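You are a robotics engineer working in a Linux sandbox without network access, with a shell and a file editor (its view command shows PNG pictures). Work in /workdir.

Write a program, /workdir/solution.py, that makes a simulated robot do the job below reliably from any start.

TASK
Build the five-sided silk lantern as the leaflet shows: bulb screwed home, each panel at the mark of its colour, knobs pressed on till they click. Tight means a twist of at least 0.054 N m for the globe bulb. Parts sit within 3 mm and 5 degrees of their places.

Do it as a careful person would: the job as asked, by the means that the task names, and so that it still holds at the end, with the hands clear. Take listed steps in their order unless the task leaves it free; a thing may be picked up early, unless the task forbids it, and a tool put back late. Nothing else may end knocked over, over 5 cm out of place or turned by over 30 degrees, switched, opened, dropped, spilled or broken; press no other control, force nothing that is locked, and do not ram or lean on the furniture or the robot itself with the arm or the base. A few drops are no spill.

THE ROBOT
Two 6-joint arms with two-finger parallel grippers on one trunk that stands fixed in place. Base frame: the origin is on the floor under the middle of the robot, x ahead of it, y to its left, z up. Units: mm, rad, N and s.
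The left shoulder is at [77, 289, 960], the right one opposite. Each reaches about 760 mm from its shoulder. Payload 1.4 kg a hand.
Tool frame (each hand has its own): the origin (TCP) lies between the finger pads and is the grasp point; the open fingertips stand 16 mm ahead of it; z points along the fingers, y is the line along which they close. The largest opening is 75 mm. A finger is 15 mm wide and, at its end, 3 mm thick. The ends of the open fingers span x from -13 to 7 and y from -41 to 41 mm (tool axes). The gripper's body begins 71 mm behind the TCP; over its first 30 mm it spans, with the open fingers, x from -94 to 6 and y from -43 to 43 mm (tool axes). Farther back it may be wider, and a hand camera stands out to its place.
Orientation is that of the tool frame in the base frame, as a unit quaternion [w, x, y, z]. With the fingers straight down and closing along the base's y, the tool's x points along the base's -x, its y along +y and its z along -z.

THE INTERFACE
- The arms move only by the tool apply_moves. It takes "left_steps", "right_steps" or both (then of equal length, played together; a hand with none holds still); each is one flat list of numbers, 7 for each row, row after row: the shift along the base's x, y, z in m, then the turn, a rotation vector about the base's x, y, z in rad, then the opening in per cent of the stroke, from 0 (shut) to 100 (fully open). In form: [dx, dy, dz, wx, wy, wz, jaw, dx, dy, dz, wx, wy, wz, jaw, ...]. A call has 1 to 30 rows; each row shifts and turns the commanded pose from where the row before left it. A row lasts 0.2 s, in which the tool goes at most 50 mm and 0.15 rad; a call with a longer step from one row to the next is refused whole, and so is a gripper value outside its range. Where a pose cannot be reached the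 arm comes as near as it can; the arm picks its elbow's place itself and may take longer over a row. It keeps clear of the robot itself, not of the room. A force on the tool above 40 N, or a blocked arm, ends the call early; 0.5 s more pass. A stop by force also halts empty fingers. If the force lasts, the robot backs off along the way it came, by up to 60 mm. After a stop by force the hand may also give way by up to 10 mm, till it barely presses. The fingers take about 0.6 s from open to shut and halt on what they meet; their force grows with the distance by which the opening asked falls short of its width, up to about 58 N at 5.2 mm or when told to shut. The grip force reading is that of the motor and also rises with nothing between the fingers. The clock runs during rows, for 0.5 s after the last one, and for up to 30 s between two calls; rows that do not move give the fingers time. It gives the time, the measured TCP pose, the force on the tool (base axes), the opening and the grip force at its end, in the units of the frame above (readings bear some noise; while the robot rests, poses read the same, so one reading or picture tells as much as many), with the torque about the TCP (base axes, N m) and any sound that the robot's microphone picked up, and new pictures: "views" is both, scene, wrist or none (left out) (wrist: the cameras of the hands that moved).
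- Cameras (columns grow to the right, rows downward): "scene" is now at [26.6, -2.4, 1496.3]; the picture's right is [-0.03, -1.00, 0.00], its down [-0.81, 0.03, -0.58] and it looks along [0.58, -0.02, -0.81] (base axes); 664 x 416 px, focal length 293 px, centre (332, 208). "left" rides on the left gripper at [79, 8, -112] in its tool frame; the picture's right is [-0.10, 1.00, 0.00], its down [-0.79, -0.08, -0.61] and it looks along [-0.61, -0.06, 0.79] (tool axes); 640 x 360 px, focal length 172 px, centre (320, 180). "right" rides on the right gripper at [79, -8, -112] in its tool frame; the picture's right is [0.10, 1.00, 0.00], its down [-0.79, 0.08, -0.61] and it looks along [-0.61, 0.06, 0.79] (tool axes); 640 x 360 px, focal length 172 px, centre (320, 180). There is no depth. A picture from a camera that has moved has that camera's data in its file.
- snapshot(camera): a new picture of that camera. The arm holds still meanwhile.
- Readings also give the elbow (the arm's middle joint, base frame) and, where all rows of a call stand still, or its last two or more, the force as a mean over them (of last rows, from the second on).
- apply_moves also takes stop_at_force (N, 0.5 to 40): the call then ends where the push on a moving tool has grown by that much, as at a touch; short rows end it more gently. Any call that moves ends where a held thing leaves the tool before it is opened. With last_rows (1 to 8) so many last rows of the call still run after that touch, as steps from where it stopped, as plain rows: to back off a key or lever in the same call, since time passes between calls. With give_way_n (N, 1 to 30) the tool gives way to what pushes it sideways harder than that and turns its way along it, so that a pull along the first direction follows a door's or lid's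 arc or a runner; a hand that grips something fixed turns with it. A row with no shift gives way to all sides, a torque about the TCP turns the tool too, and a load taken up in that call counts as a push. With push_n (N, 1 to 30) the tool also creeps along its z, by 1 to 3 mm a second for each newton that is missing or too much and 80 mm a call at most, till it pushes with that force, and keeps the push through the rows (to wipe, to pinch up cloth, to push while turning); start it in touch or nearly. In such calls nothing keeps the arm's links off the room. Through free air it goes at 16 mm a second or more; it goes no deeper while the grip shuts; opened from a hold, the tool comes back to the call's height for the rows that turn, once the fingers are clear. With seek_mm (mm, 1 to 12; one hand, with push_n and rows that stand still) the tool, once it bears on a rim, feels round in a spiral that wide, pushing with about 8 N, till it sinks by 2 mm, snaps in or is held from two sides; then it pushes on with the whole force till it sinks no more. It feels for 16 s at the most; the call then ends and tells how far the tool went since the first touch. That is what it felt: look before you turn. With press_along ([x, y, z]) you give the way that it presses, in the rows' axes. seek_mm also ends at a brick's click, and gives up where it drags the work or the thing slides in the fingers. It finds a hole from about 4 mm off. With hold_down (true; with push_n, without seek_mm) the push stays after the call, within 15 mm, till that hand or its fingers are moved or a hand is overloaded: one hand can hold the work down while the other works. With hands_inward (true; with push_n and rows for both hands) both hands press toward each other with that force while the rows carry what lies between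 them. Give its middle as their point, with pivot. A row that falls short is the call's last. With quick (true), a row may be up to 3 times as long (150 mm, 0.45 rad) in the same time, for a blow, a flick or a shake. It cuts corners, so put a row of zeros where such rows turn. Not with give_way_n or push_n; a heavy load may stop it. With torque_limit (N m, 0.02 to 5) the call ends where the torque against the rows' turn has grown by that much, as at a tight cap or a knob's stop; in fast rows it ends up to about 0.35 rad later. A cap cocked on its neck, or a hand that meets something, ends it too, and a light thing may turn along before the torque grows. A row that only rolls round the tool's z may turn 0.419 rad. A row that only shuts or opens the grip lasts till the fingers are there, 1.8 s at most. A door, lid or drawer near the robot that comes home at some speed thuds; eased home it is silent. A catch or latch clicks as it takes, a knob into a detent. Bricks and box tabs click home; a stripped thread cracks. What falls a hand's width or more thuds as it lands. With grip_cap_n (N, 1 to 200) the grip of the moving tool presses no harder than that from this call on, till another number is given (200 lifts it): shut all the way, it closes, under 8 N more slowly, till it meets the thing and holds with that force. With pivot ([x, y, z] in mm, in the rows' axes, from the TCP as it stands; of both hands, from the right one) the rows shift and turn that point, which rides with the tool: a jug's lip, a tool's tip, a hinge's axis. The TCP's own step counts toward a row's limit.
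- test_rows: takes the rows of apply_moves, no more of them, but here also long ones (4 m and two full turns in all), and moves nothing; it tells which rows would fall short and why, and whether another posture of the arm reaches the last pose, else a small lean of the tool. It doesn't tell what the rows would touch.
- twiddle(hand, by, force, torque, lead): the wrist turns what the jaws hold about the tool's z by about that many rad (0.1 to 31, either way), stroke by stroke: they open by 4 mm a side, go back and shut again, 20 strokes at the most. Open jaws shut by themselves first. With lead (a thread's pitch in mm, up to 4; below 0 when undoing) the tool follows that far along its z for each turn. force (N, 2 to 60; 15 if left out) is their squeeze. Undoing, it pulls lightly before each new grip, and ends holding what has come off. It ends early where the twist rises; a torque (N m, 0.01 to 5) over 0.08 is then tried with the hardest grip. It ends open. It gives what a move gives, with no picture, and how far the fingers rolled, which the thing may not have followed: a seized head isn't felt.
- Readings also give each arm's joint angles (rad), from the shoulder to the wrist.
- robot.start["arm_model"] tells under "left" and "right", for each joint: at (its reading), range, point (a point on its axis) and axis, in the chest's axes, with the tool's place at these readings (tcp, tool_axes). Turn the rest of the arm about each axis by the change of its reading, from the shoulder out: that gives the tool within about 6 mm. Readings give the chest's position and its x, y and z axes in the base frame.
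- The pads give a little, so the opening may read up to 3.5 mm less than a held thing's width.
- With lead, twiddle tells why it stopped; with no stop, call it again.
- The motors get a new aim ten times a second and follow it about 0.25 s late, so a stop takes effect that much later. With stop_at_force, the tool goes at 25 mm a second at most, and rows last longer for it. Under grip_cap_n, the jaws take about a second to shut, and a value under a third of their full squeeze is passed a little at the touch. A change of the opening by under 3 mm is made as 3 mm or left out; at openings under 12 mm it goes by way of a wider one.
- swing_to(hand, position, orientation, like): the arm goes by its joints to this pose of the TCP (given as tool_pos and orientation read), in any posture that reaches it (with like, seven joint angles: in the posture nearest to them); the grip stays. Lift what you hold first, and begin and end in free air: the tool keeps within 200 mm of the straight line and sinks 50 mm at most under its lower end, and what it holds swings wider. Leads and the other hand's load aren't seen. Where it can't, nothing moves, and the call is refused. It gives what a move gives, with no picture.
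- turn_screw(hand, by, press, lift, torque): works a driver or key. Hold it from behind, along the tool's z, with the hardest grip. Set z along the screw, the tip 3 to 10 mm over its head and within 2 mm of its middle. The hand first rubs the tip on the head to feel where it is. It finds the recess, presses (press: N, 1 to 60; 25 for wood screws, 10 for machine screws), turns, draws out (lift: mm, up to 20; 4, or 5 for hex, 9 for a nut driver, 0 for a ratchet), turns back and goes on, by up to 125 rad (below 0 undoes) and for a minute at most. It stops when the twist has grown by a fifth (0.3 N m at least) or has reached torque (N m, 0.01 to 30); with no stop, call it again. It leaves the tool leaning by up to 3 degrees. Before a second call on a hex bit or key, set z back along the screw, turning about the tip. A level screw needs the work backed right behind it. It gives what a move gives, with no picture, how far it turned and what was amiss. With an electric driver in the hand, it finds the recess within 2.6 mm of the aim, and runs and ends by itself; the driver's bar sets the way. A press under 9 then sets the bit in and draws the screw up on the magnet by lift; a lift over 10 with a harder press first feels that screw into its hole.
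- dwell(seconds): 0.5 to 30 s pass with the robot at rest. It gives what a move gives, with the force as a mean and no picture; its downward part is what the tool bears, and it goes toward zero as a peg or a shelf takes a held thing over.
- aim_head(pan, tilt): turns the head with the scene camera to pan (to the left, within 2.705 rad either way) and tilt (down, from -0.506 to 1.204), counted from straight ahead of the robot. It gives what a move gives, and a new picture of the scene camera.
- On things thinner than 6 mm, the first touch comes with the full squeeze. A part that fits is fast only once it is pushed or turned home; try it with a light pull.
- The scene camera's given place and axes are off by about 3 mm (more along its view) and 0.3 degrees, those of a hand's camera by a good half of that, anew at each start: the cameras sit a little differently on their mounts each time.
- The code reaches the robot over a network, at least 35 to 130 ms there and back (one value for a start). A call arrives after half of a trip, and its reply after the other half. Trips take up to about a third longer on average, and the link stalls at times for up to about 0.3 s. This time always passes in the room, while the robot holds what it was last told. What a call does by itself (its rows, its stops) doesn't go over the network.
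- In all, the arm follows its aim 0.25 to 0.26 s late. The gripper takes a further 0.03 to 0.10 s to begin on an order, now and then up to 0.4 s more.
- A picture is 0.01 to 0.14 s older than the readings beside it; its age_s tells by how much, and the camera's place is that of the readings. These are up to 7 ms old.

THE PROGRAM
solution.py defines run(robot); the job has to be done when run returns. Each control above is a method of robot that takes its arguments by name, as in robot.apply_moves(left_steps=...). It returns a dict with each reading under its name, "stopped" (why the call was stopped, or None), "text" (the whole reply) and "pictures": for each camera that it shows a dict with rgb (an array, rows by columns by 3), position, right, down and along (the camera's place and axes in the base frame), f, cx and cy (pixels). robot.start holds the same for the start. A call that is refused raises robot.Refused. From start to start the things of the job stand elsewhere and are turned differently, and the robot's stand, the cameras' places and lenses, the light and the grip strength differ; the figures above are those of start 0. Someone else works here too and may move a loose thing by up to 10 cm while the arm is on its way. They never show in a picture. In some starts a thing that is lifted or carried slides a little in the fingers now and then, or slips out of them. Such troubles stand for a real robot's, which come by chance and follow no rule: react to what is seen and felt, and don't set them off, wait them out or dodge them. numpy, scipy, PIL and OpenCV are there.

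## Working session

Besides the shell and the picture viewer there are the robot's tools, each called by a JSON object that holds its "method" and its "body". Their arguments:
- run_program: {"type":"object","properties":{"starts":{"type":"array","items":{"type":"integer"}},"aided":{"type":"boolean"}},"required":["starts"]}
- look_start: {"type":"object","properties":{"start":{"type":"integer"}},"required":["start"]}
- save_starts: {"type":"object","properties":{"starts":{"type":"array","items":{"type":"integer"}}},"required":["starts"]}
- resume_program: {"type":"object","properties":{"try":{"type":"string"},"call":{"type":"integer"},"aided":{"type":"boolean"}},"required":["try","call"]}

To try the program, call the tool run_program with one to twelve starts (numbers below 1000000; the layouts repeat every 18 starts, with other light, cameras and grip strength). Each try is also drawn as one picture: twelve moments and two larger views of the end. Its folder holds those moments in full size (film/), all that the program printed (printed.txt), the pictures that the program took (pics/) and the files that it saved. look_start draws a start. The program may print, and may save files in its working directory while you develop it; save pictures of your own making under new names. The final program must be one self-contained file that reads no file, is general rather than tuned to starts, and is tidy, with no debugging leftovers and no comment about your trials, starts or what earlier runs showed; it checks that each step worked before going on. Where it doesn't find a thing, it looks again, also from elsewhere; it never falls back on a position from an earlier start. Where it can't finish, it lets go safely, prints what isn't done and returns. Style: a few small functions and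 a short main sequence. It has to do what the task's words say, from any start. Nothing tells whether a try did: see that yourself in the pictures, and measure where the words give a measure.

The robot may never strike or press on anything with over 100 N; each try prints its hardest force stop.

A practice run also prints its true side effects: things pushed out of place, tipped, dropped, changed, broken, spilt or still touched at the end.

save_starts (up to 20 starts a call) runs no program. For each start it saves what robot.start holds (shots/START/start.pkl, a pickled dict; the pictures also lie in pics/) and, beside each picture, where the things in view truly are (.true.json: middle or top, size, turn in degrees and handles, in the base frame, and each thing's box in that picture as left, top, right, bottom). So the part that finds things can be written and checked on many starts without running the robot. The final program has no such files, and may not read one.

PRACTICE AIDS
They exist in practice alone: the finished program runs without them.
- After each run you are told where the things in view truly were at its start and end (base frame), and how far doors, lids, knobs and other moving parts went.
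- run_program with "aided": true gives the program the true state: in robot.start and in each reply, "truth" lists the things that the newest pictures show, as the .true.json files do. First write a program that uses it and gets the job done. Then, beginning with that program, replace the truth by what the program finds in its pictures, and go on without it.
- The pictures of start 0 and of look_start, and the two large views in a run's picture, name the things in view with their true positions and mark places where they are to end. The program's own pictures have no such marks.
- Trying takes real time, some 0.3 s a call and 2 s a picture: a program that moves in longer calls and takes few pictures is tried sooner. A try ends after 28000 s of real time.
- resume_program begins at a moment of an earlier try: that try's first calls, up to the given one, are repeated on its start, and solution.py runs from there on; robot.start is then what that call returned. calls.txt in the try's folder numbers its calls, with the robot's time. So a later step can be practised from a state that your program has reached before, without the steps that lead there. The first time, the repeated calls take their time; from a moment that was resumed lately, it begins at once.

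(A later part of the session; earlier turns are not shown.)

View /workdir/tmp/all0.png

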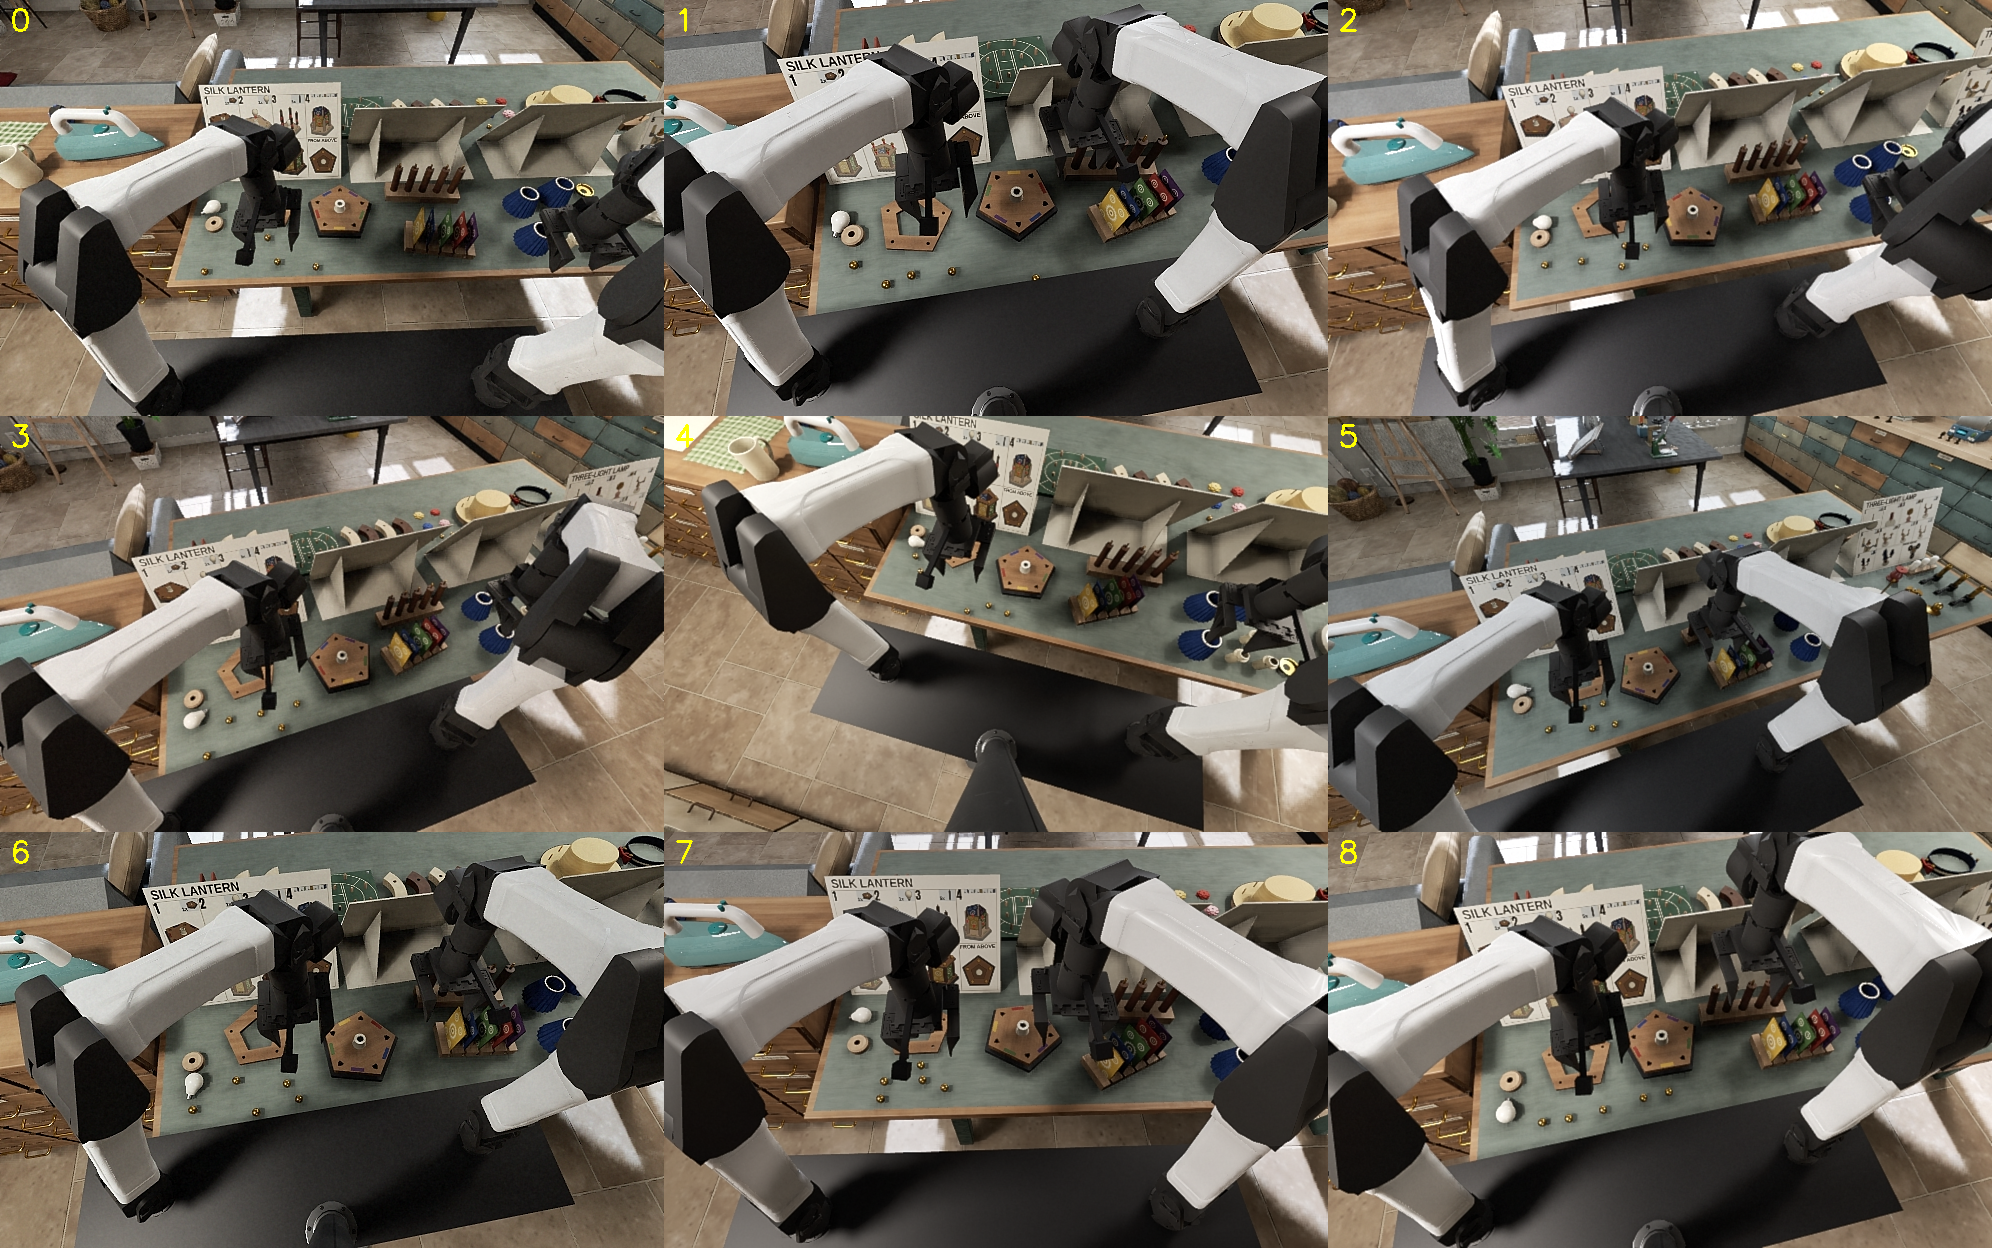

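View /workdir/tmp/all1.png

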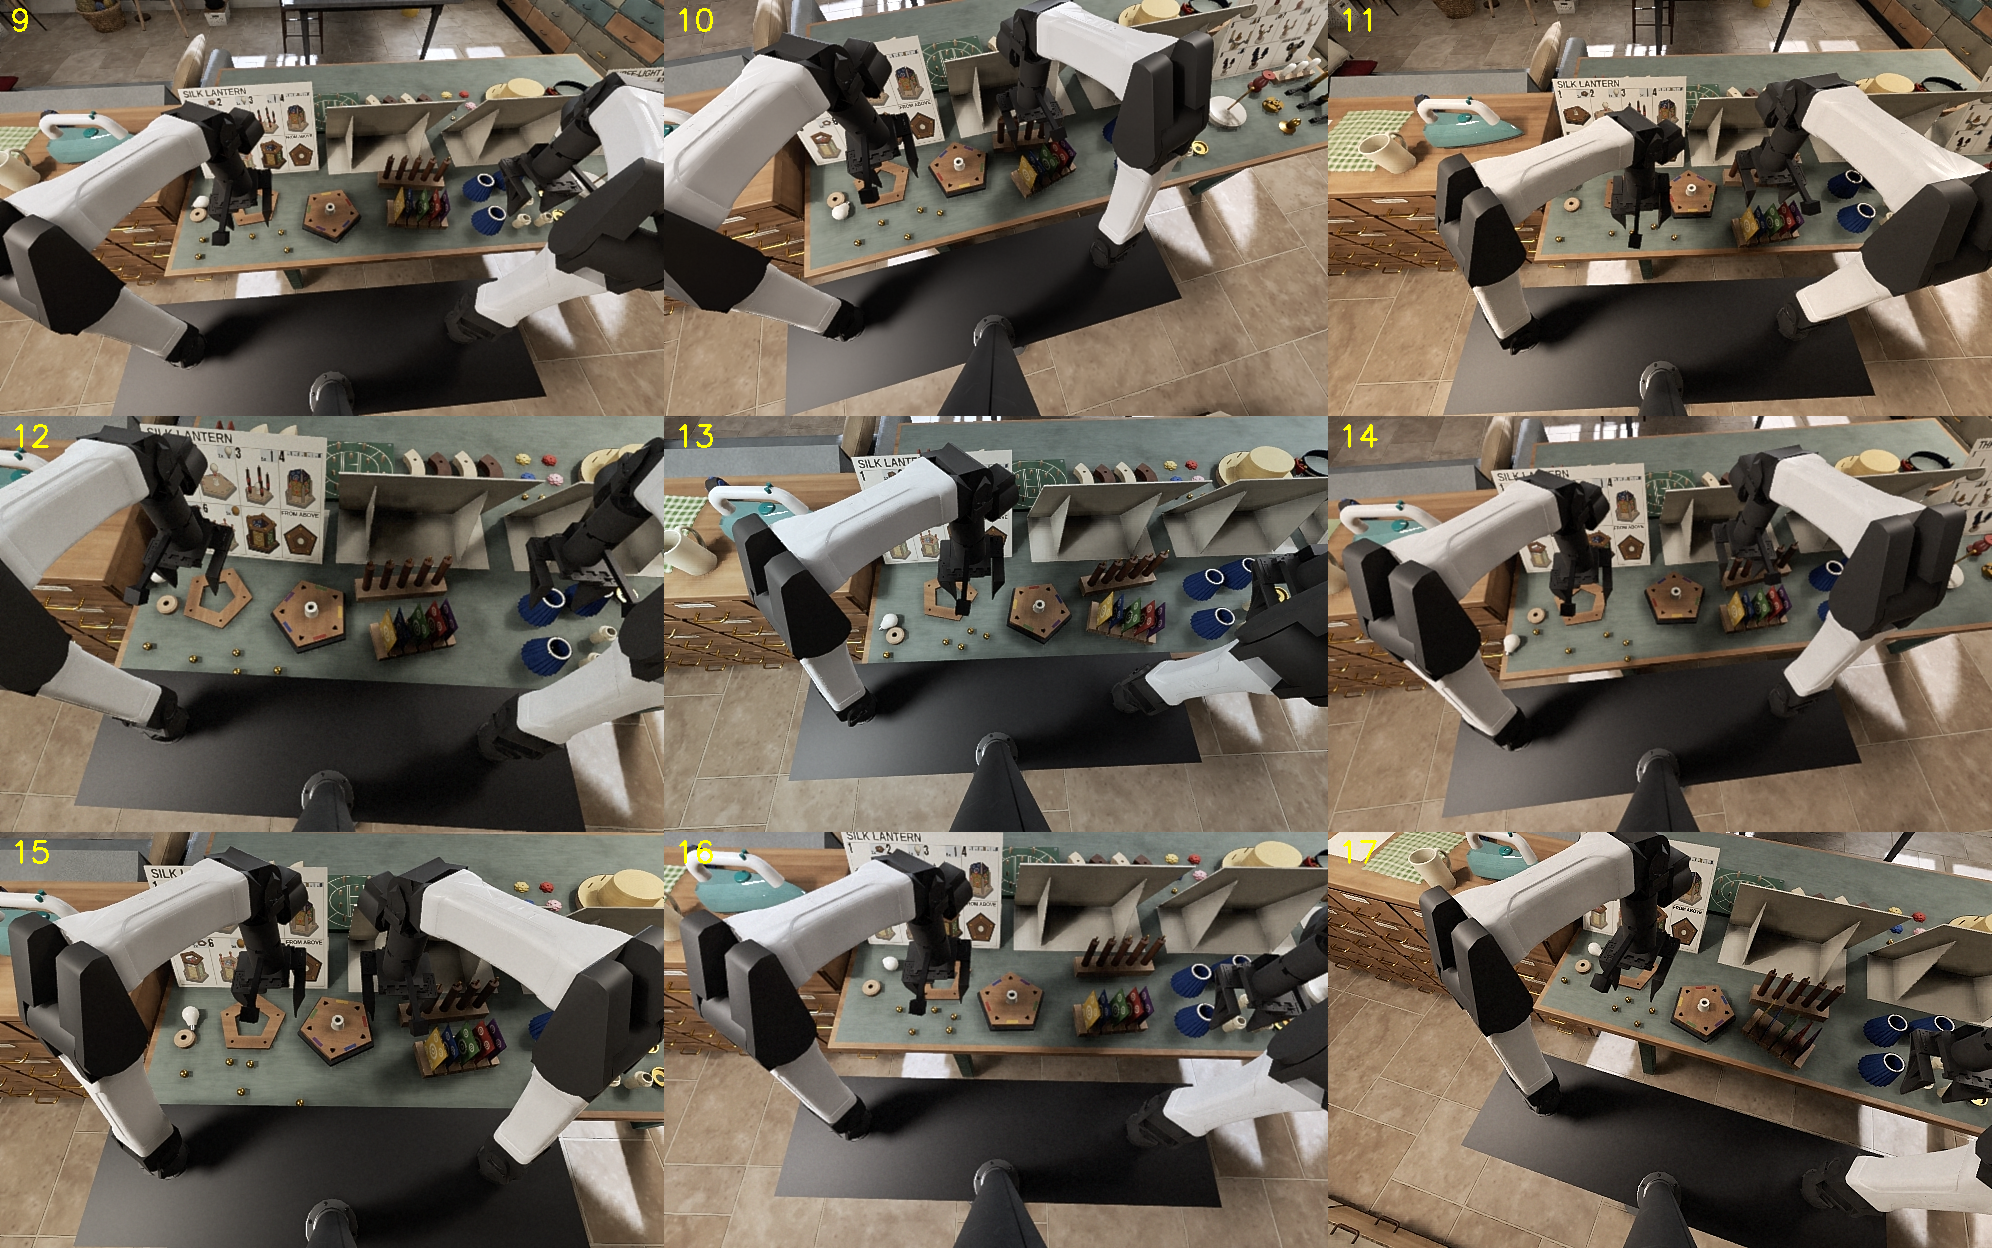

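```bash
cd /workdir; mkdir -p dev; cat > dev/lib0.py <<'EOF'
import numpy as np, cv2, pickle, time
from scipy.spatial.transform import Rotation as Rot

LOG=[]
def Rz(a): return Rot.from_rotvec([0,0,a]).as_matrix()
def Ry(a): return Rot.from_rotvec([0,a,0]).as_matrix()
def Rx(a): return Rot.from_rotvec([a,0,0]).as_matrix()
DOWN=np.diag([-1.,1.,-1.])
def qmat(q): return Rot.from_quat([q[1],q[2],q[3],q[0]]).as_matrix()
def rv(R): return Rot.from_matrix(R).as_rotvec()
class Arm:
    def __init__(s,robot,side):
        s.robot=robot; s.side=side; s.take(robot.start); s.cp=s.p.copy(); s.cR=s.R.copy(); s.jaw=100
    def take(s,r):
        s.r=r; s.p=np.array(r[s.side+'_tool_pos']); s.R=qmat(r[s.side+'_orientation'])
        LOG.append({k:v for k,v in r.items() if k!='pictures'})
    def go(s,p=None,R=None,jaw=None,step=40,turn=0.13,hold=0,**kw):
        p=s.cp if p is None else np.array(p,float); R=s.cR if R is None else R
        if jaw is not None: s.jaw=jaw
        d=p-s.cp; w=rv(R@s.cR.T)
        n=int(max(1,np.ceil(np.linalg.norm(d)/step),np.ceil(np.linalg.norm(w)/turn)))
        rows=[list(d/n/1000)+list(w/n)+[s.jaw]]*n+[[0]*6+[s.jaw]]*hold
        for i in range(0,len(rows),30):
            r=s.robot.apply_moves(**{s.side+'_steps':[float(x) for row in rows[i:i+30] for x in row]},**(kw if i+30>=len(rows) else {}))
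        s.cp=p; s.cR=R; s.take(r)
        print(s.side,'t',r['time'],'cmd',np.round(p,1),'err',np.round(s.p-p,1),'rot',np.round(np.degrees(rv(s.R@R.T)),2),'F',r[s.side+'_wrist_force'],'open',r[s.side+'_opening'],r['stopped'],np.round(r[s.side+'_joint angles'],2))
        return r
def things(r,name): return [t for t in r['truth'] if name in t['name']]
EOF
cat > dev/e1.py <<'EOF'
def run(robot):
    print(type(robot.start['truth']), str(robot.start['truth'])[:1500])
    L=Arm(robot,'left'); R=Arm(robot,'right')
    L.go([250,420,1020]); r=R.go([250,-520,1050]); print(r['text'])
    r=robot.aim_head(pan=-0.1,tilt=1.05); print(r['text']); print(r['truth'])
    # leaflet
    L.go([400,200,1000],Ry(-0.35)@DOWN,views='wrist')
    L.go([380,120,950],DOWN,jaw=100,views='wrist')
    L.go([430,120,950],Ry(0.3)@DOWN,views='wrist')
    L.go([450,200,930],DOWN,views='wrist')
    L.go([386,137,830],DOWN,views='wrist')
    L.go([391,316,830],DOWN,views='wrist')
    L.go([391,316,790],DOWN,views='wrist')
    L.go([240,152,850],DOWN,views='wrist')
    L.go([240,152,790],DOWN,views='wrist')
    L.go([250,300,1000],DOWN)
    R.go([378,-112,1000],DOWN,views='wrist')
    R.go([378,-112,870],DOWN,views='wrist')
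    R.go([378,-112,830],DOWN,views='wrist')
    R.go([378,-112,950],DOWN)
    R.go([442,-369,950],DOWN,views='wrist')
    R.go([442,-369,915],DOWN,views='wrist')
    R.go([314,-387,930],DOWN,views='wrist')
    r=R.go([314,-387,890],DOWN,views='wrist')
    print(r['text'])
    pickle.dump(LOG,open('log.pkl','wb'))
EOF
cat dev/lib0.py dev/e1.py > solution.py
```

```text
(no output)
```

{"method": "run_program", "body": {"starts": [1], "aided": true}}

```text
start 1: the program ran to its end; ended at 32 s after 21 calls; force stops 0; side effects: none; picture: runs/003_start1/film.png
truly, at the start (base frame, mm): lantern base middle [378.0, -112.0, 770.0], turned 84.0 degrees; grooved post middle [456.0, -280.0, 816.0], turned 172.0 degrees; blue silk panel middle [306.0, -347.0, 801.0], turned 12.0 degrees; grooved post middle [449.0, -324.0, 816.0], turned 172.0 degrees; red silk panel middle [322.0, -422.0, 801.0], turned 12.0 degrees; grooved post middle [442.0, -369.0, 816.0], turned 172.0 degrees; yellow silk panel middle [299.0, -316.0, 801.0], turned 12.0 degrees; grooved post middle [436.0, -413.0, 816.0], turned 172.0 degrees; green silk panel middle [314.0, -387.0, 801.0], turned 12.0 degrees; grooved post middle [429.0, -458.0, 816.0], turned 172.0 degrees; purple silk panel middle [329.0, -453.0, 801.0], turned 12.0 degrees; five-sided crown ring middle [386.0, 137.0, 745.0], turned -102.0 degrees; globe bulb middle [391.0, 316.0, 756.0], turned 115.0 degrees; brass ball knob middle [189.0, -122.0, 750.0], turned -76.0 degrees; brass ball knob middle [241.0, 152.0, 750.0], turned -52.0 degrees; brass ball knob middle [236.0, 61.0, 750.0], turned -118.0 degrees
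truly, at the end (base frame, mm): lantern base middle [378.0, -112.0, 770.0], turned 84.0 degrees; grooved post middle [456.0, -280.0, 816.0], turned 172.0 degrees; blue silk panel middle [306.0, -347.0, 801.0], turned 12.0 degrees; grooved post middle [449.0, -324.0, 816.0], turned 172.0 degrees; red silk panel middle [322.0, -422.0, 801.0], turned 12.0 degrees; grooved post middle [442.0, -369.0, 816.0], turned 172.0 degrees; yellow silk panel middle [299.0, -316.0, 801.0], turned 12.0 degrees; grooved post middle [436.0, -413.0, 816.0], turned 172.0 degrees; green silk panel middle [314.0, -387.0, 801.0], turned 12.0 degrees; grooved post middle [429.0, -458.0, 816.0], turned 172.0 degrees; purple silk panel middle [329.0, -453.0, 801.0], turned 12.0 degrees; five-sided crown ring middle [386.0, 137.0, 745.0], turned -102.0 degrees; globe bulb middle [391.0, 316.0, 756.0], turned 115.0 degrees; brass ball knob middle [189.0, -122.0, 750.0], turned -76.0 degrees; brass ball knob middle [241.0, 152.0, 750.0], turned -52.0 degrees; brass ball knob middle [236.0, 61.0, 750.0], turned -118.0 degrees
-10.79  -2.41] F [1.4, -0.9, -1.2] open 75.0 None [ 0.74 -0.1   0.    2.46  0.62  1.68  0.69]
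left t 18.4 cmd [240. 152. 790.] err [-35.9   2.9   1. ] rot [ 0.69 -9.4  -0.69] F [-0.5, 0.6, 0.4] open 75.0 None [0.74 0.08 0.   2.57 0.38 1.69 0.72]
left t 20.5 cmd [ 250.  300. 1000.] err [-25.6   1.3  -5.3] rot [  0.57 -12.29   1.61] F [-0.3, -0.3, -0.8] open 75.0 None [-0.   -0.44  0.    2.09  1.28  1.58  0.02]
right t 23.4 cmd [ 378. -112. 1000.] err [  1.1  28.8 -13.4] rot [ 1.03 -1.03  1.03] F [-3.3, 0.1, -1.5] open 75.0 None [0.54 0.61 0.   1.   1.51 1.56 0.52]
right t 25.0 cmd [ 378. -112.  870.] err [ 2.6 30.  -7.5] rot [ 0.8  -0.69  0.57] F [0.1, 0.0, -0.3] open 75.0 None [0.54 0.64 0.   1.44 1.04 1.56 0.53]
right t 25.9 cmd [ 378. -112.  830.] err [-0.2 28.7 -8.3] rot [0.11 0.46 0.57] F [0.6, -0.7, 0.1] open 75.0 None [0.54 0.71 0.   1.51 0.94 1.57 0.53]
right t 27.1 cmd [ 378. -112.  950.] err [ 11.8  34.8 -22. ] rot [ 1.26 -1.37  0.57] F [0.2, -0.2, 0.3] open 75.0 None [0.54 0.63 0.   1.2  1.28 1.57 0.52]
right t 29.1 cmd [ 442. -369.  950.] err [  7.2  29.  -14. ] rot [-0.23 -1.49 -1.6 ] F [-2.4, -0.1, -2.1] open 75.0 None [-0.09  0.64  0.    1.16  1.32  1.57 -0.07]
right t 30.0 cmd [ 442. -369.  915.] err [ 4.6 28.3 -5.3] rot [-0.23 -0.23 -0.57] F [-0.2, -0.3, 0.6] open 75.0 None [-0.09  0.65  0.    1.24  1.25  1.57 -0.08]
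right t 31.5 cmd [ 314. -387.  930.] err [  4.2  28.2 -16. ] rot [-0.11  0.92 -0.57] F [1.1, 0.4, 0.1] open 75.0 None [-0.19  0.18  0.    1.89  1.08  1.57 -0.18]
right t 32.4 cmd [ 314. -387.  890.] err [-1.2 28.5 -9.5] rot [-0.11  0.69 -0.11] F [0.0, 0.9, 1.2] open 75.0 None [-0.19  0.2   0.    2.01  0.94  1.57 -0.19]
time: 32.4
left_tool_pos: [218.3, 302.0, 995.1]
left_orientation: [0.095, -0.002, 0.995, 0.003]
left_wrist_force: [-1.0, 0.2, -0.2]
left_wrist_torque: [0.01, -0.05, 0.02]
left_opening: 75.0
left_grip_force: 0.0
left_joint angles: [-0.005, -0.442, 0.0, 2.091, 1.302, 1.576, -0.002]
left_elbow: [-33.1, 298.9, 1199.1]
right_tool_pos: [312.8, -358.5, 880.5]
right_orientation: [-0.006, 0.001, 1.0, -0.001]
right_wrist_force: [0.0, 0.9, 1.2]
right_wrist_torque: [-0.02, -0.01, -0.03]
right_opening: 75.0
right_grip_force: 0.1
right_joint angles: [-0.192, 0.202, 0.0, 2.009, 0.942, 1.574, -0.19]
right_elbow: [132.0, -314.1, 1219.3]
right joints allow a turn about the tool's z of: [2.443, -1.92]
chest position: [-0.1, -0.0, 959.9]
chest axes: [[1.0, 0.0, 0.0], [0.0, 1.0, 0.0], [0.0, 0.0, 1.0]]
head pan, tilt: [-0.101, 1.051]
```

```bash
cd /workdir; ls -R runs/003_start1 | head -80; cut -c1-1800 runs/003_start1/printed.txt | head -80; cat runs/003_start1/calls.txt | cut -c1-300
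```

```text
runs/003_start1:
calls.txt
film
film.png
log.pkl
pics
printed.txt
solution.py

runs/003_start1/film:
00_0s.png
01_6s.png
02_6s.png
03_12s.png
04_12s.png
05_17s.png
06_17s.png
07_23s.png
08_23s.png
09_29s.png
10_29s.png
11_32s.png

runs/003_start1/pics:
000_left.json
000_left.png
000_right.json
000_right.png
000_scene.json
000_scene.png
003_scene.json
003_scene.png
004_left.json
004_left.png
005_left.json
005_left.png
006_left.json
006_left.png
007_left.json
007_left.png
009_left.json
009_left.png
010_left.json
010_left.png
011_left.json
011_left.png
012_left.json
012_left.png
014_left.json
014_left.png
016_right.json
016_right.png
018_right.json
018_right.png
019_right.json
019_right.png
021_right.json
021_right.png
023_right.json
023_right.png
024_right.json
024_right.png
025_right.json
025_right.png
<class 'list'> [{'name': 'lantern base', 'centre': [378.0, -112.0, 770.0], 'size': [202.0, 192.0, 60.0], 'yaw': 84.0, 'tilt': 0, 'foot_top_z': [740.0, 800.0]}, {'name': 'grooved post', 'centre': [456.0, -280.0, 816.0], 'size': [23.0, 23.0, 144.0], 'yaw': 172.0, 'tilt': 0, 'foot_top_z': [744.0, 887.0]}, {'name': 'blue silk panel', 'centre': [306.0, -347.0, 801.0], 'size': [74.0, 4.0, 110.0], 'yaw': 12.0, 'tilt': 3, 'foot_top_z': [746.0, 856.0]}, {'name': 'grooved post', 'centre': [449.0, -324.0, 816.0], 'size': [23.0, 23.0, 144.0], 'yaw': 172.0, 'tilt': 0, 'foot_top_z': [744.0, 887.0]}, {'name': 'red silk panel', 'centre': [322.0, -422.0, 801.0], 'size': [74.0, 4.0, 110.0], 'yaw': 12.0, 'tilt': 3, 'foot_top_z': [746.0, 856.0]}, {'name': 'grooved post', 'centre': [442.0, -369.0, 816.0], 'size': [23.0, 23.0, 144.0], 'yaw': 172.0, 'tilt': 0, 'foot_top_z': [744.0, 887.0]}, {'name': 'yellow silk panel', 'centre': [299.0, -316.0, 801.0], 'size': [74.0, 4.0, 110.0], 'yaw':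 12.0, 'tilt': 3, 'foot_top_z': [746.0, 856.0]}, {'name': 'grooved post', 'centre': [436.0, -413.0, 816.0], 'size': [23.0, 23.0, 144.0], 'yaw': 172.0, 'tilt': 0, 'foot_top_z': [744.0, 887.0]}, {'name': 'green silk panel', 'centre': [314.0, -387.0, 801.0], 'size': [74.0, 4.0, 110.0], 'yaw': 12.0, 'tilt': 3, 'foot_top_z': [746.0, 856.0]}, {'name': 'grooved post', 'centre': [429.0, -458.0, 816.0], 'size': [23.0, 23.0, 144.0], 'yaw': 172.0, 'tilt': 0, 'foot_top_z': [744.0, 887.0]}, {'name': 'purple silk panel', 'centre': [329.0, -453.
left t 2.6 cmd [ 250.  420. 1020.] err [ 0.  -1.4 -2.4] rot [ 0.91 -0.35  2.07] F [-1.2, 0.1, -0.4] open 75.0 None [-0.47 -0.04  0.    1.72  1.45  1.58 -0.45]
right t 4.8 cmd [ 250. -520. 1050.] err [ 12.4  55.6 -17.9] rot [-0.8  -0.23 -1.15] F [-1.0, 0.7, -1.6] open 75.0 None [-0.58  0.1   0.    1.51  1.52  1.58 -0.57]
time: 4.8
left_tool_pos: [248.0, 418.7, 1018.1]
left_orientation: [0.004, 0.002, 1.0, 0.004]
left_wrist_force: [-1.1, -1.0, -1.5]
left_wrist_torque: [0.01, 0.04, 0.01]
left_opening: 75.0
left_grip_force: 0.1
left_joint angles: [-0.471, -0.044, 0.0, 1.716, 1.459, 1.573, -0.475]
left_elbow: [66.9, 303.8, 1224.1]
right_tool_pos: [262.4, -464.4, 1032.1]
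right_orientation: [0.002, 0.007, 1.0, -0.007]
right_wrist_force: [-1.0, 0.7, -1.6]
right_wrist_torque: [-0.05, 0.03, -0.01]
right_opening: 75.0
right_grip_force: 0.2
right_joint angles: [-0.585, 0.101, 0.0, 1.51, 1.518, 1.58, -0.572]
right_elbow: [99.2, -326.0, 1223.1]
right hand out of reach, approached as far as the arm can: row 8 (row 8: joint 4 at its end (1 is at the shoulder); short by 25.0 mm and 0.0 rad)
right joints allow a turn about the tool's z of: [2.793, -1.396]
chest position: [-0.1, -0.0, 959.9]
chest axes: [[1.0, 0.0, 0.0], [0.0, 1.0, 0.0], [0.0, 0.0, 1.0]]
head pan, tilt: [-0.159, 1.11]
time: 6.0
left_tool_pos: [248.0, 419.0, 1018.2]
left_orientation: [0.004, 0.003, 1.0, 0.004]
left_wrist_force: [-1.4, -1.6, -1.6]
left_wrist_torque: [0.01, 0.04, 0.02]
left_opening: 75.0
left_grip_force: 0.1
left_joint angles: [-0.471, -0.044, 0.0, 1.716, 1.459, 1.573, -0.476]
left_elbow: [66.9, 303.8, 1224.1]
right_tool_pos: [262.0, -464.3, 1032.2]
right_orientation: [0.001, 0.001, 1.0, -0.005]
right_wrist_force: [-1.7, 1.3, -0.7]
right_wrist_torque: [0.01, -0.03, 0.0]
right_opening: 75.0
right_grip_force: 0.1
right_joint angles: [-0.585, 0.101, 0.0, 1.51, 1.522, 1.578, -0.583]
right_elbow: [99.2, -326.0, 1223.1]
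chest position: [-0.1, -0.0, 959.9]
chest axes: [[1.0, 0.0, 0.0], [0.0, 1.0, 0.0], [0.0, 0.0, 1.0]]
head pan, tilt: [-0.101, 1.051]
[{'name': 'lantern base', 'centre': [378.0, -112.0, 770.0], 'size': [202.0, 192.0, 60.0], 'yaw': 84.0, 'tilt': 0, 'foot_top_z': [740.0, 800.0]}, {'name': 'grooved post', 'centre': [456.0, -280.0, 816.0], 'size': [23.0, 23.0, 144.0], 'yaw': 172.0, 'tilt': 0, 'foot_top_z': [744.0, 887.0]}, {'name': 'blue silk panel', 'centre': [306.0, -347.0, 801.0], 'size': [74.0, 4.0, 110.0], 'yaw': 12.0, 'tilt': 3, 'foot_top_z': [746.0, 856.0]}, {'name': 'grooved post', 'centre': [449.0, -324.0, 816.0], 'size': [23.0, 23.0, 144.0], 'yaw': 172.0, 'tilt': 0, 'foot_top_z': [744.0, 887.0]}, {'name': 'red silk panel', 'centre': [322.0, -422.0, 801.0], 'size': [74.0, 4.0, 110.0], 'yaw': 12.0, 'tilt': 3, 'foot_top_z': [746.0, 856.0]}, {'name': 'grooved post', 'centre': [442.0, -369.0, 816.0], 'size': [23.0, 23.0, 144.0], 'yaw': 172.0, 'tilt': 0, 'foot_top_z': [744.0, 887.0]}, {'name': 'yellow silk panel', 'centre': [299.0, -316.0, 801.0], 'size': [74.0, 4.0, 110.0], 'yaw': 12.0, 'tilt': 3, 'foot_top_z': [746.0, 856.0]}, {'name': 'grooved post', 'centre': [436.0, -413.0, 816.0], 'size': [23.0, 23.0, 144.0], 'yaw': 172.0, 'tilt': 0, 'foot_top_z': [744.0, 887.0]}, {'name': 'green silk panel', 'centre': [314.0, -387.0, 801.0], 'size': [74.0, 4.0, 110.0], 'yaw': 12.0, 'tilt': 3, 'foot_top_z': [746.0, 856.0]}, {'name': 'grooved post', 'centre': [429.0, -458.0, 816.0], 'size': [23.0, 23.0, 144.0], 'yaw': 172.0, 'tilt': 0, 'foot_top_z': [744.0, 887.0]}, {'name': 'purple silk panel', 'centre': [329.0, -453.0, 801.0], 'size': [74.0, 4.0, 110.0], 'yaw': 12.0, 'tilt': 3, 'foot_top_z': [746.0, 856.0]}, {'name': 'five-sided crown ring', 'centre': [386.0, 137.0, 745.0], 'size':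 [177.0, 168.0, 10.0], 'yaw': -102.0, 'tilt': 0, 'foot_top_z': [740.0, 750.0]}, {'name': 'globe bulb', 'centre': [391.0, 316.0, 756.
left t 8.1 cmd [ 400.  200. 1000.] err [-7.5  3.1 -1.3] rot [-0.1   1.52 -1.41] F [-1.2, 0.2, -0.8] open 75.0 None [0.29 0.16 0.   1.58 1.1  1.65 0.25]
left t 9.3 cmd [380. 120. 950.] err [ 5.4  2.3 -1.8] rot [ 0.11 -1.83 -1.03] F [-2.4, 1.7, -1.1] open 75.0 None [0.46 0.52 0.   1.29 1.31 1.59 0.44]
left t 10.3 cmd [430. 120. 950.] err [-21.3  -3.3  -1.5] rot [ -0.71 -14.21   0.69] F [-2.9, 1.3, -0.9] open 75.0 None [0.42 0.71 0.   1.   1.48 1.54 0.43]
left t 11.6 cmd [450. 200. 930.] err [-39.1  -0.5  -4.1] rot [ 0.11 -8.02  1.03] F [1.9, -0.2, -0.5] open 75.0 None [0.26 0.41 0.   1.53 1.07 1.61 0.28]
left t 13.0 cmd [386. 137. 830.] err [-37.3   2.3   0.3] rot [ 0.11 -9.17 -1.38] F [0.4, -0.4, -0.4] open 75.0 None [0.49 0.38 0.   1.97 0.65 1.65 0.46]
left t 14.7 cmd [391. 316. 830.] err [-34.9   3.   -6.4] rot [ 0.69 -9.75  1.72] F [1.5, 0.0, -0.5] open 75.0 None [-0.06  0.28  0.    2.14  0.55  1.58 -0.03]
left t 15.5 cmd [391. 316. 790.] err [-31.8  -1.2   5.9] rot [ -0.23 -11.02  -0.34] F [-1.1, -1.8, 2.9] open 74.9 None [-0.05  0.34  0.    2.2   0.41  1.56 -0.05]
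left t 17.4 cmd [240. 152. 850.] err [-29.   -2.8  -4.1] rot [ -1.15 -10.79  -2.41] F [1.4, -0.9, -1.2] open 75.0 None [ 0.74 -0.1   0.    2.46  0.62  1.68  0.69]
left t 18.4 cmd [240. 152. 790.] err [-35.9   2.9   1. ] rot [ 0.69 -9.4  -0.69] F [-0.5, 0.6, 0.4] open 75.0 None [0.74 0.08 0.   2.57 0.38 1.69 0.72]
left t 20.5 cmd [ 250.  300. 1000.] err [-25.6   1.3  -5.3] rot [  0.57 -12.29   1.61] F [-0.3, -0.3, -0.8] open 75.0 None [-0.   -0.44  0.    2.09  1.28  1.58  0.02]
right t 23.4 cmd [ 378. -112. 1000.] err [  1.1  28.8 -13.4] rot [ 1.03 -1.03  1.03] F [-3.3, 0.1, -1.5] open 75.0 None [0.54 0.61 0.   1.   1.51 1.56 0.52]
right t 25.0 cmd [ 378. -112.  870.] err [ 2.6 30.  -7.5] rot [ 0.8  -0.69  0.57] F [0.1, 0.0, -0.3] open 75.0 None [0.54 0.64 0.   1.44 1.04 1.56 0.53]
right t 25.9 cmd [ 378. -112.  830.] err [-0.2 28.7 -8.3] rot [0.11 0.46 0.57] F [0.6, -0.7, 0.1] open 75.0 None [0.54 0.71 0.   1.51 0.94 1.57 0.53]
right t 27.1 cmd [ 378. -112.  950.] err [ 11.8  34.8 -22. ] rot [ 1.26 -1.37  0.57] F [0.2, -0.2, 0.3] open 75.0 None [0.54 0.63 0.   1.2  1.28 1.57 0.52]
right t 29.1 cmd [ 442. -369.  950.] err [  7.2  29.  -14. ] rot [-0.23 -1.49 -1.6 ] F [-2.4, -0.1, -2.1] open 75.0 None [-0.09  0.64  0.    1.16  1.32  1.57 -0.07]
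right t 30.0 cmd [ 442. -369.  915.] err [ 4.6 28.3 -5.3] rot [-0.23 -0.23 -0.57] F [-0.2, -0.3, 0.6] open 75.0 None [-0.09  0.65  0.    1.24  1.25  1.57 -0.08]
right t 31.5 cmd [ 314. -387.  930.] err [  4.2  28.2 -16. ] rot [-0.11  0.92 -0.57] F [1.1, 0.4, 0.1] open 75.0 None [-0.19  0.18  0.    1.89  1.08  1.57 -0.18]
right t 32.4 cmd [ 314. -387.  890.] err [-1.2 28.5 -9.5] rot [-0.11  0.69 -0.11] F [0.0, 0.9, 1.2] open 75.0 None [-0.19  0.2   0.    2.01  0.94  1.57 -0.19]
time: 32.4
left_tool_pos: [218.3, 302.0, 995.1]
left_orientation: [0.095, -0.002, 0.995, 0.003]
left_wrist_force: [-1.0, 0.2, -0.2]
left_wrist_torque: [0.01, -0.05, 0.02]
left_opening: 75.0
left_grip_force: 0.0
left_joint angles: [-0.005, -0.442, 0.0, 2.091, 1.302, 1.576, -0.002]
left_elbow: [-33.1, 298.9, 1199.1]
right_tool_pos: [312.8, -358.5, 880.5]
right_orientation: [-0.006, 0.001, 1.0, -0.001]
right_wrist_force: [0.0, 0.9, 1.2]
right_wrist_torque: [-0.02, -0.01, -0.03]
right_opening: 75.0
right_grip_force: 0.1
right_joint angles: [-0.192, 0.202, 0.0, 2.009, 0.942, 1.574, -0.19]
1 2.6 s apply_moves
2 4.8 s apply_moves
3 6.0 s aim_head
4 8.1 s apply_moves
5 9.3 s apply_moves
6 10.3 s apply_moves
7 11.6 s apply_moves
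8 13.0 s apply_moves
9 14.7 s apply_moves
10 15.5 s apply_moves
11 17.4 s apply_moves
12 18.4 s apply_moves
13 20.5 s apply_moves
14 23.4 s apply_moves
15 25.0 s apply_moves
16 25.9 s apply_moves
17 27.1 s apply_moves
18 29.1 s apply_moves
19 30.0 s apply_moves
20 31.5 s apply_moves
21 32.4 s apply_moves
```

View /workdir/runs/003_start1/film.png

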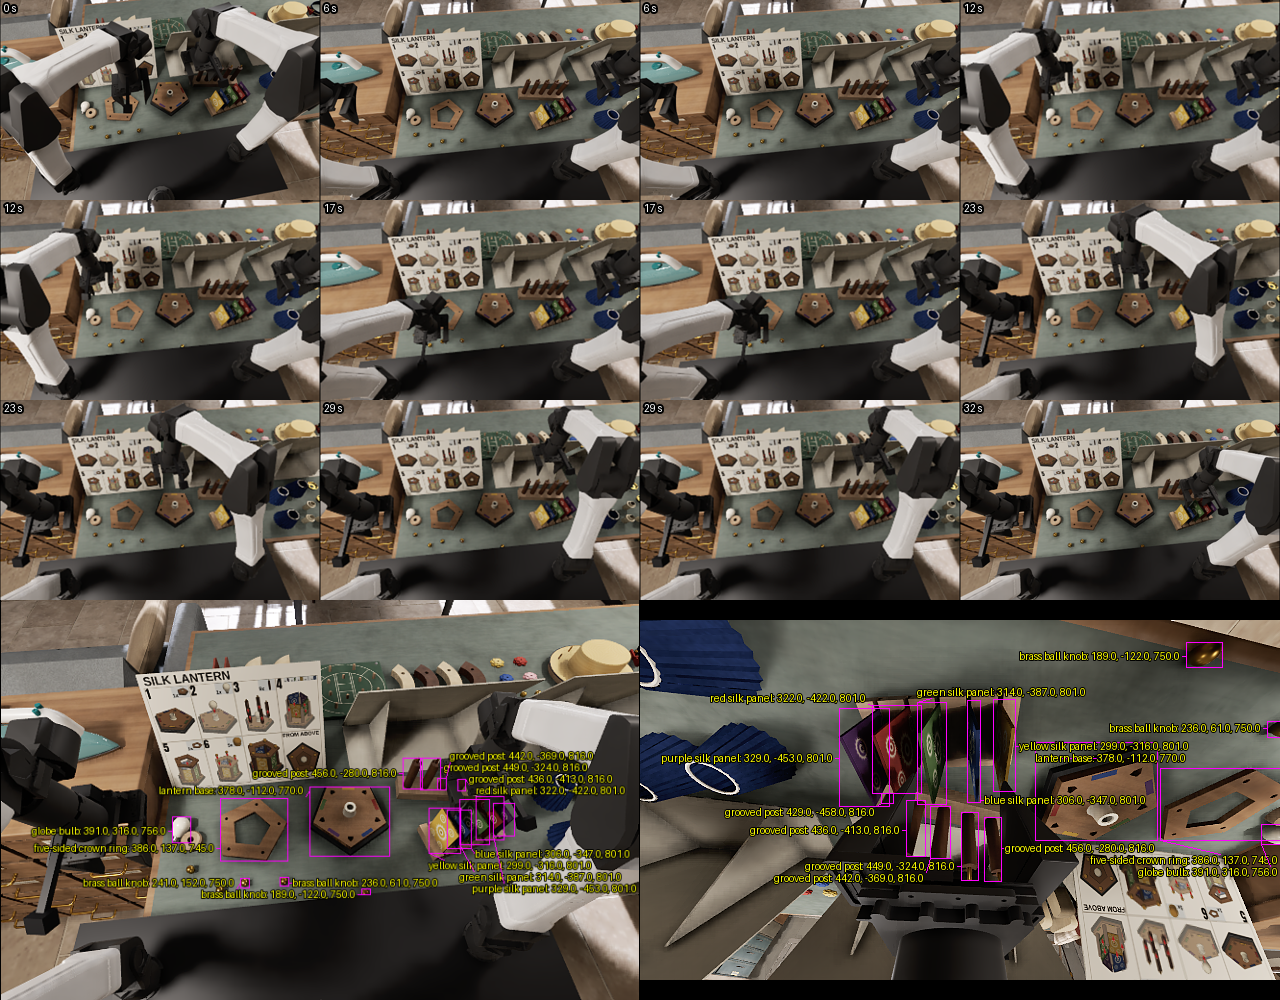

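```bash
cd /workdir; cat > dev/mont.py <<'EOF'
import sys,cv2,numpy as np,os
# usage: mont.py out cols scale files...   (file may have :x0,y0,x1,y1 crop, and :r to rotate 180)
out,cols,sc=sys.argv[1],int(sys.argv[2]),float(sys.argv[3])
ims=[]
for f in sys.argv[4:]:
    parts=f.split(':'); im=cv2.imread(parts[0])
    for p in parts[1:]:
        if p=='r': im=im[::-1,::-1].copy()
        elif p=='g': im=(255*(im/255.)**0.6).astype(np.uint8)
        else:
            x0,y0,x1,y1=map(int,p.split(',')); im=im[y0:y1,x0:x1]
    im=cv2.resize(im,None,fx=sc,fy=sc,interpolation=cv2.INTER_CUBIC if sc>1 else cv2.INTER_AREA)
    cv2.putText(im,os.path.basename(parts[0])[:-4],(4,14),0,0.5,(0,255,255),1)
    ims.append(im)
H=max(i.shape[0] for i in ims); W=max(i.shape[1] for i in ims)
rows=(len(ims)+cols-1)//cols
g=np.zeros((rows*H,cols*W,3),np.uint8)
for k,i in enumerate(ims): g[k//cols*H:k//cols*H+i.shape[0],k%cols*W:k%cols*W+i.shape[1]]=i
cv2.imwrite(out,g)
EOF
P=runs/003_start1/pics; python3 dev/mont.py tmp/a.png 1 5 $P/003_scene.png:130,50,350,205; python3 dev/mont.py tmp/b.png 2 1.5 $P/004_left.png $P/007_left.png $P/009_left.png $P/011_left.png $P/014_left.png $P/016_right.png
```

```text
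(no output)
```

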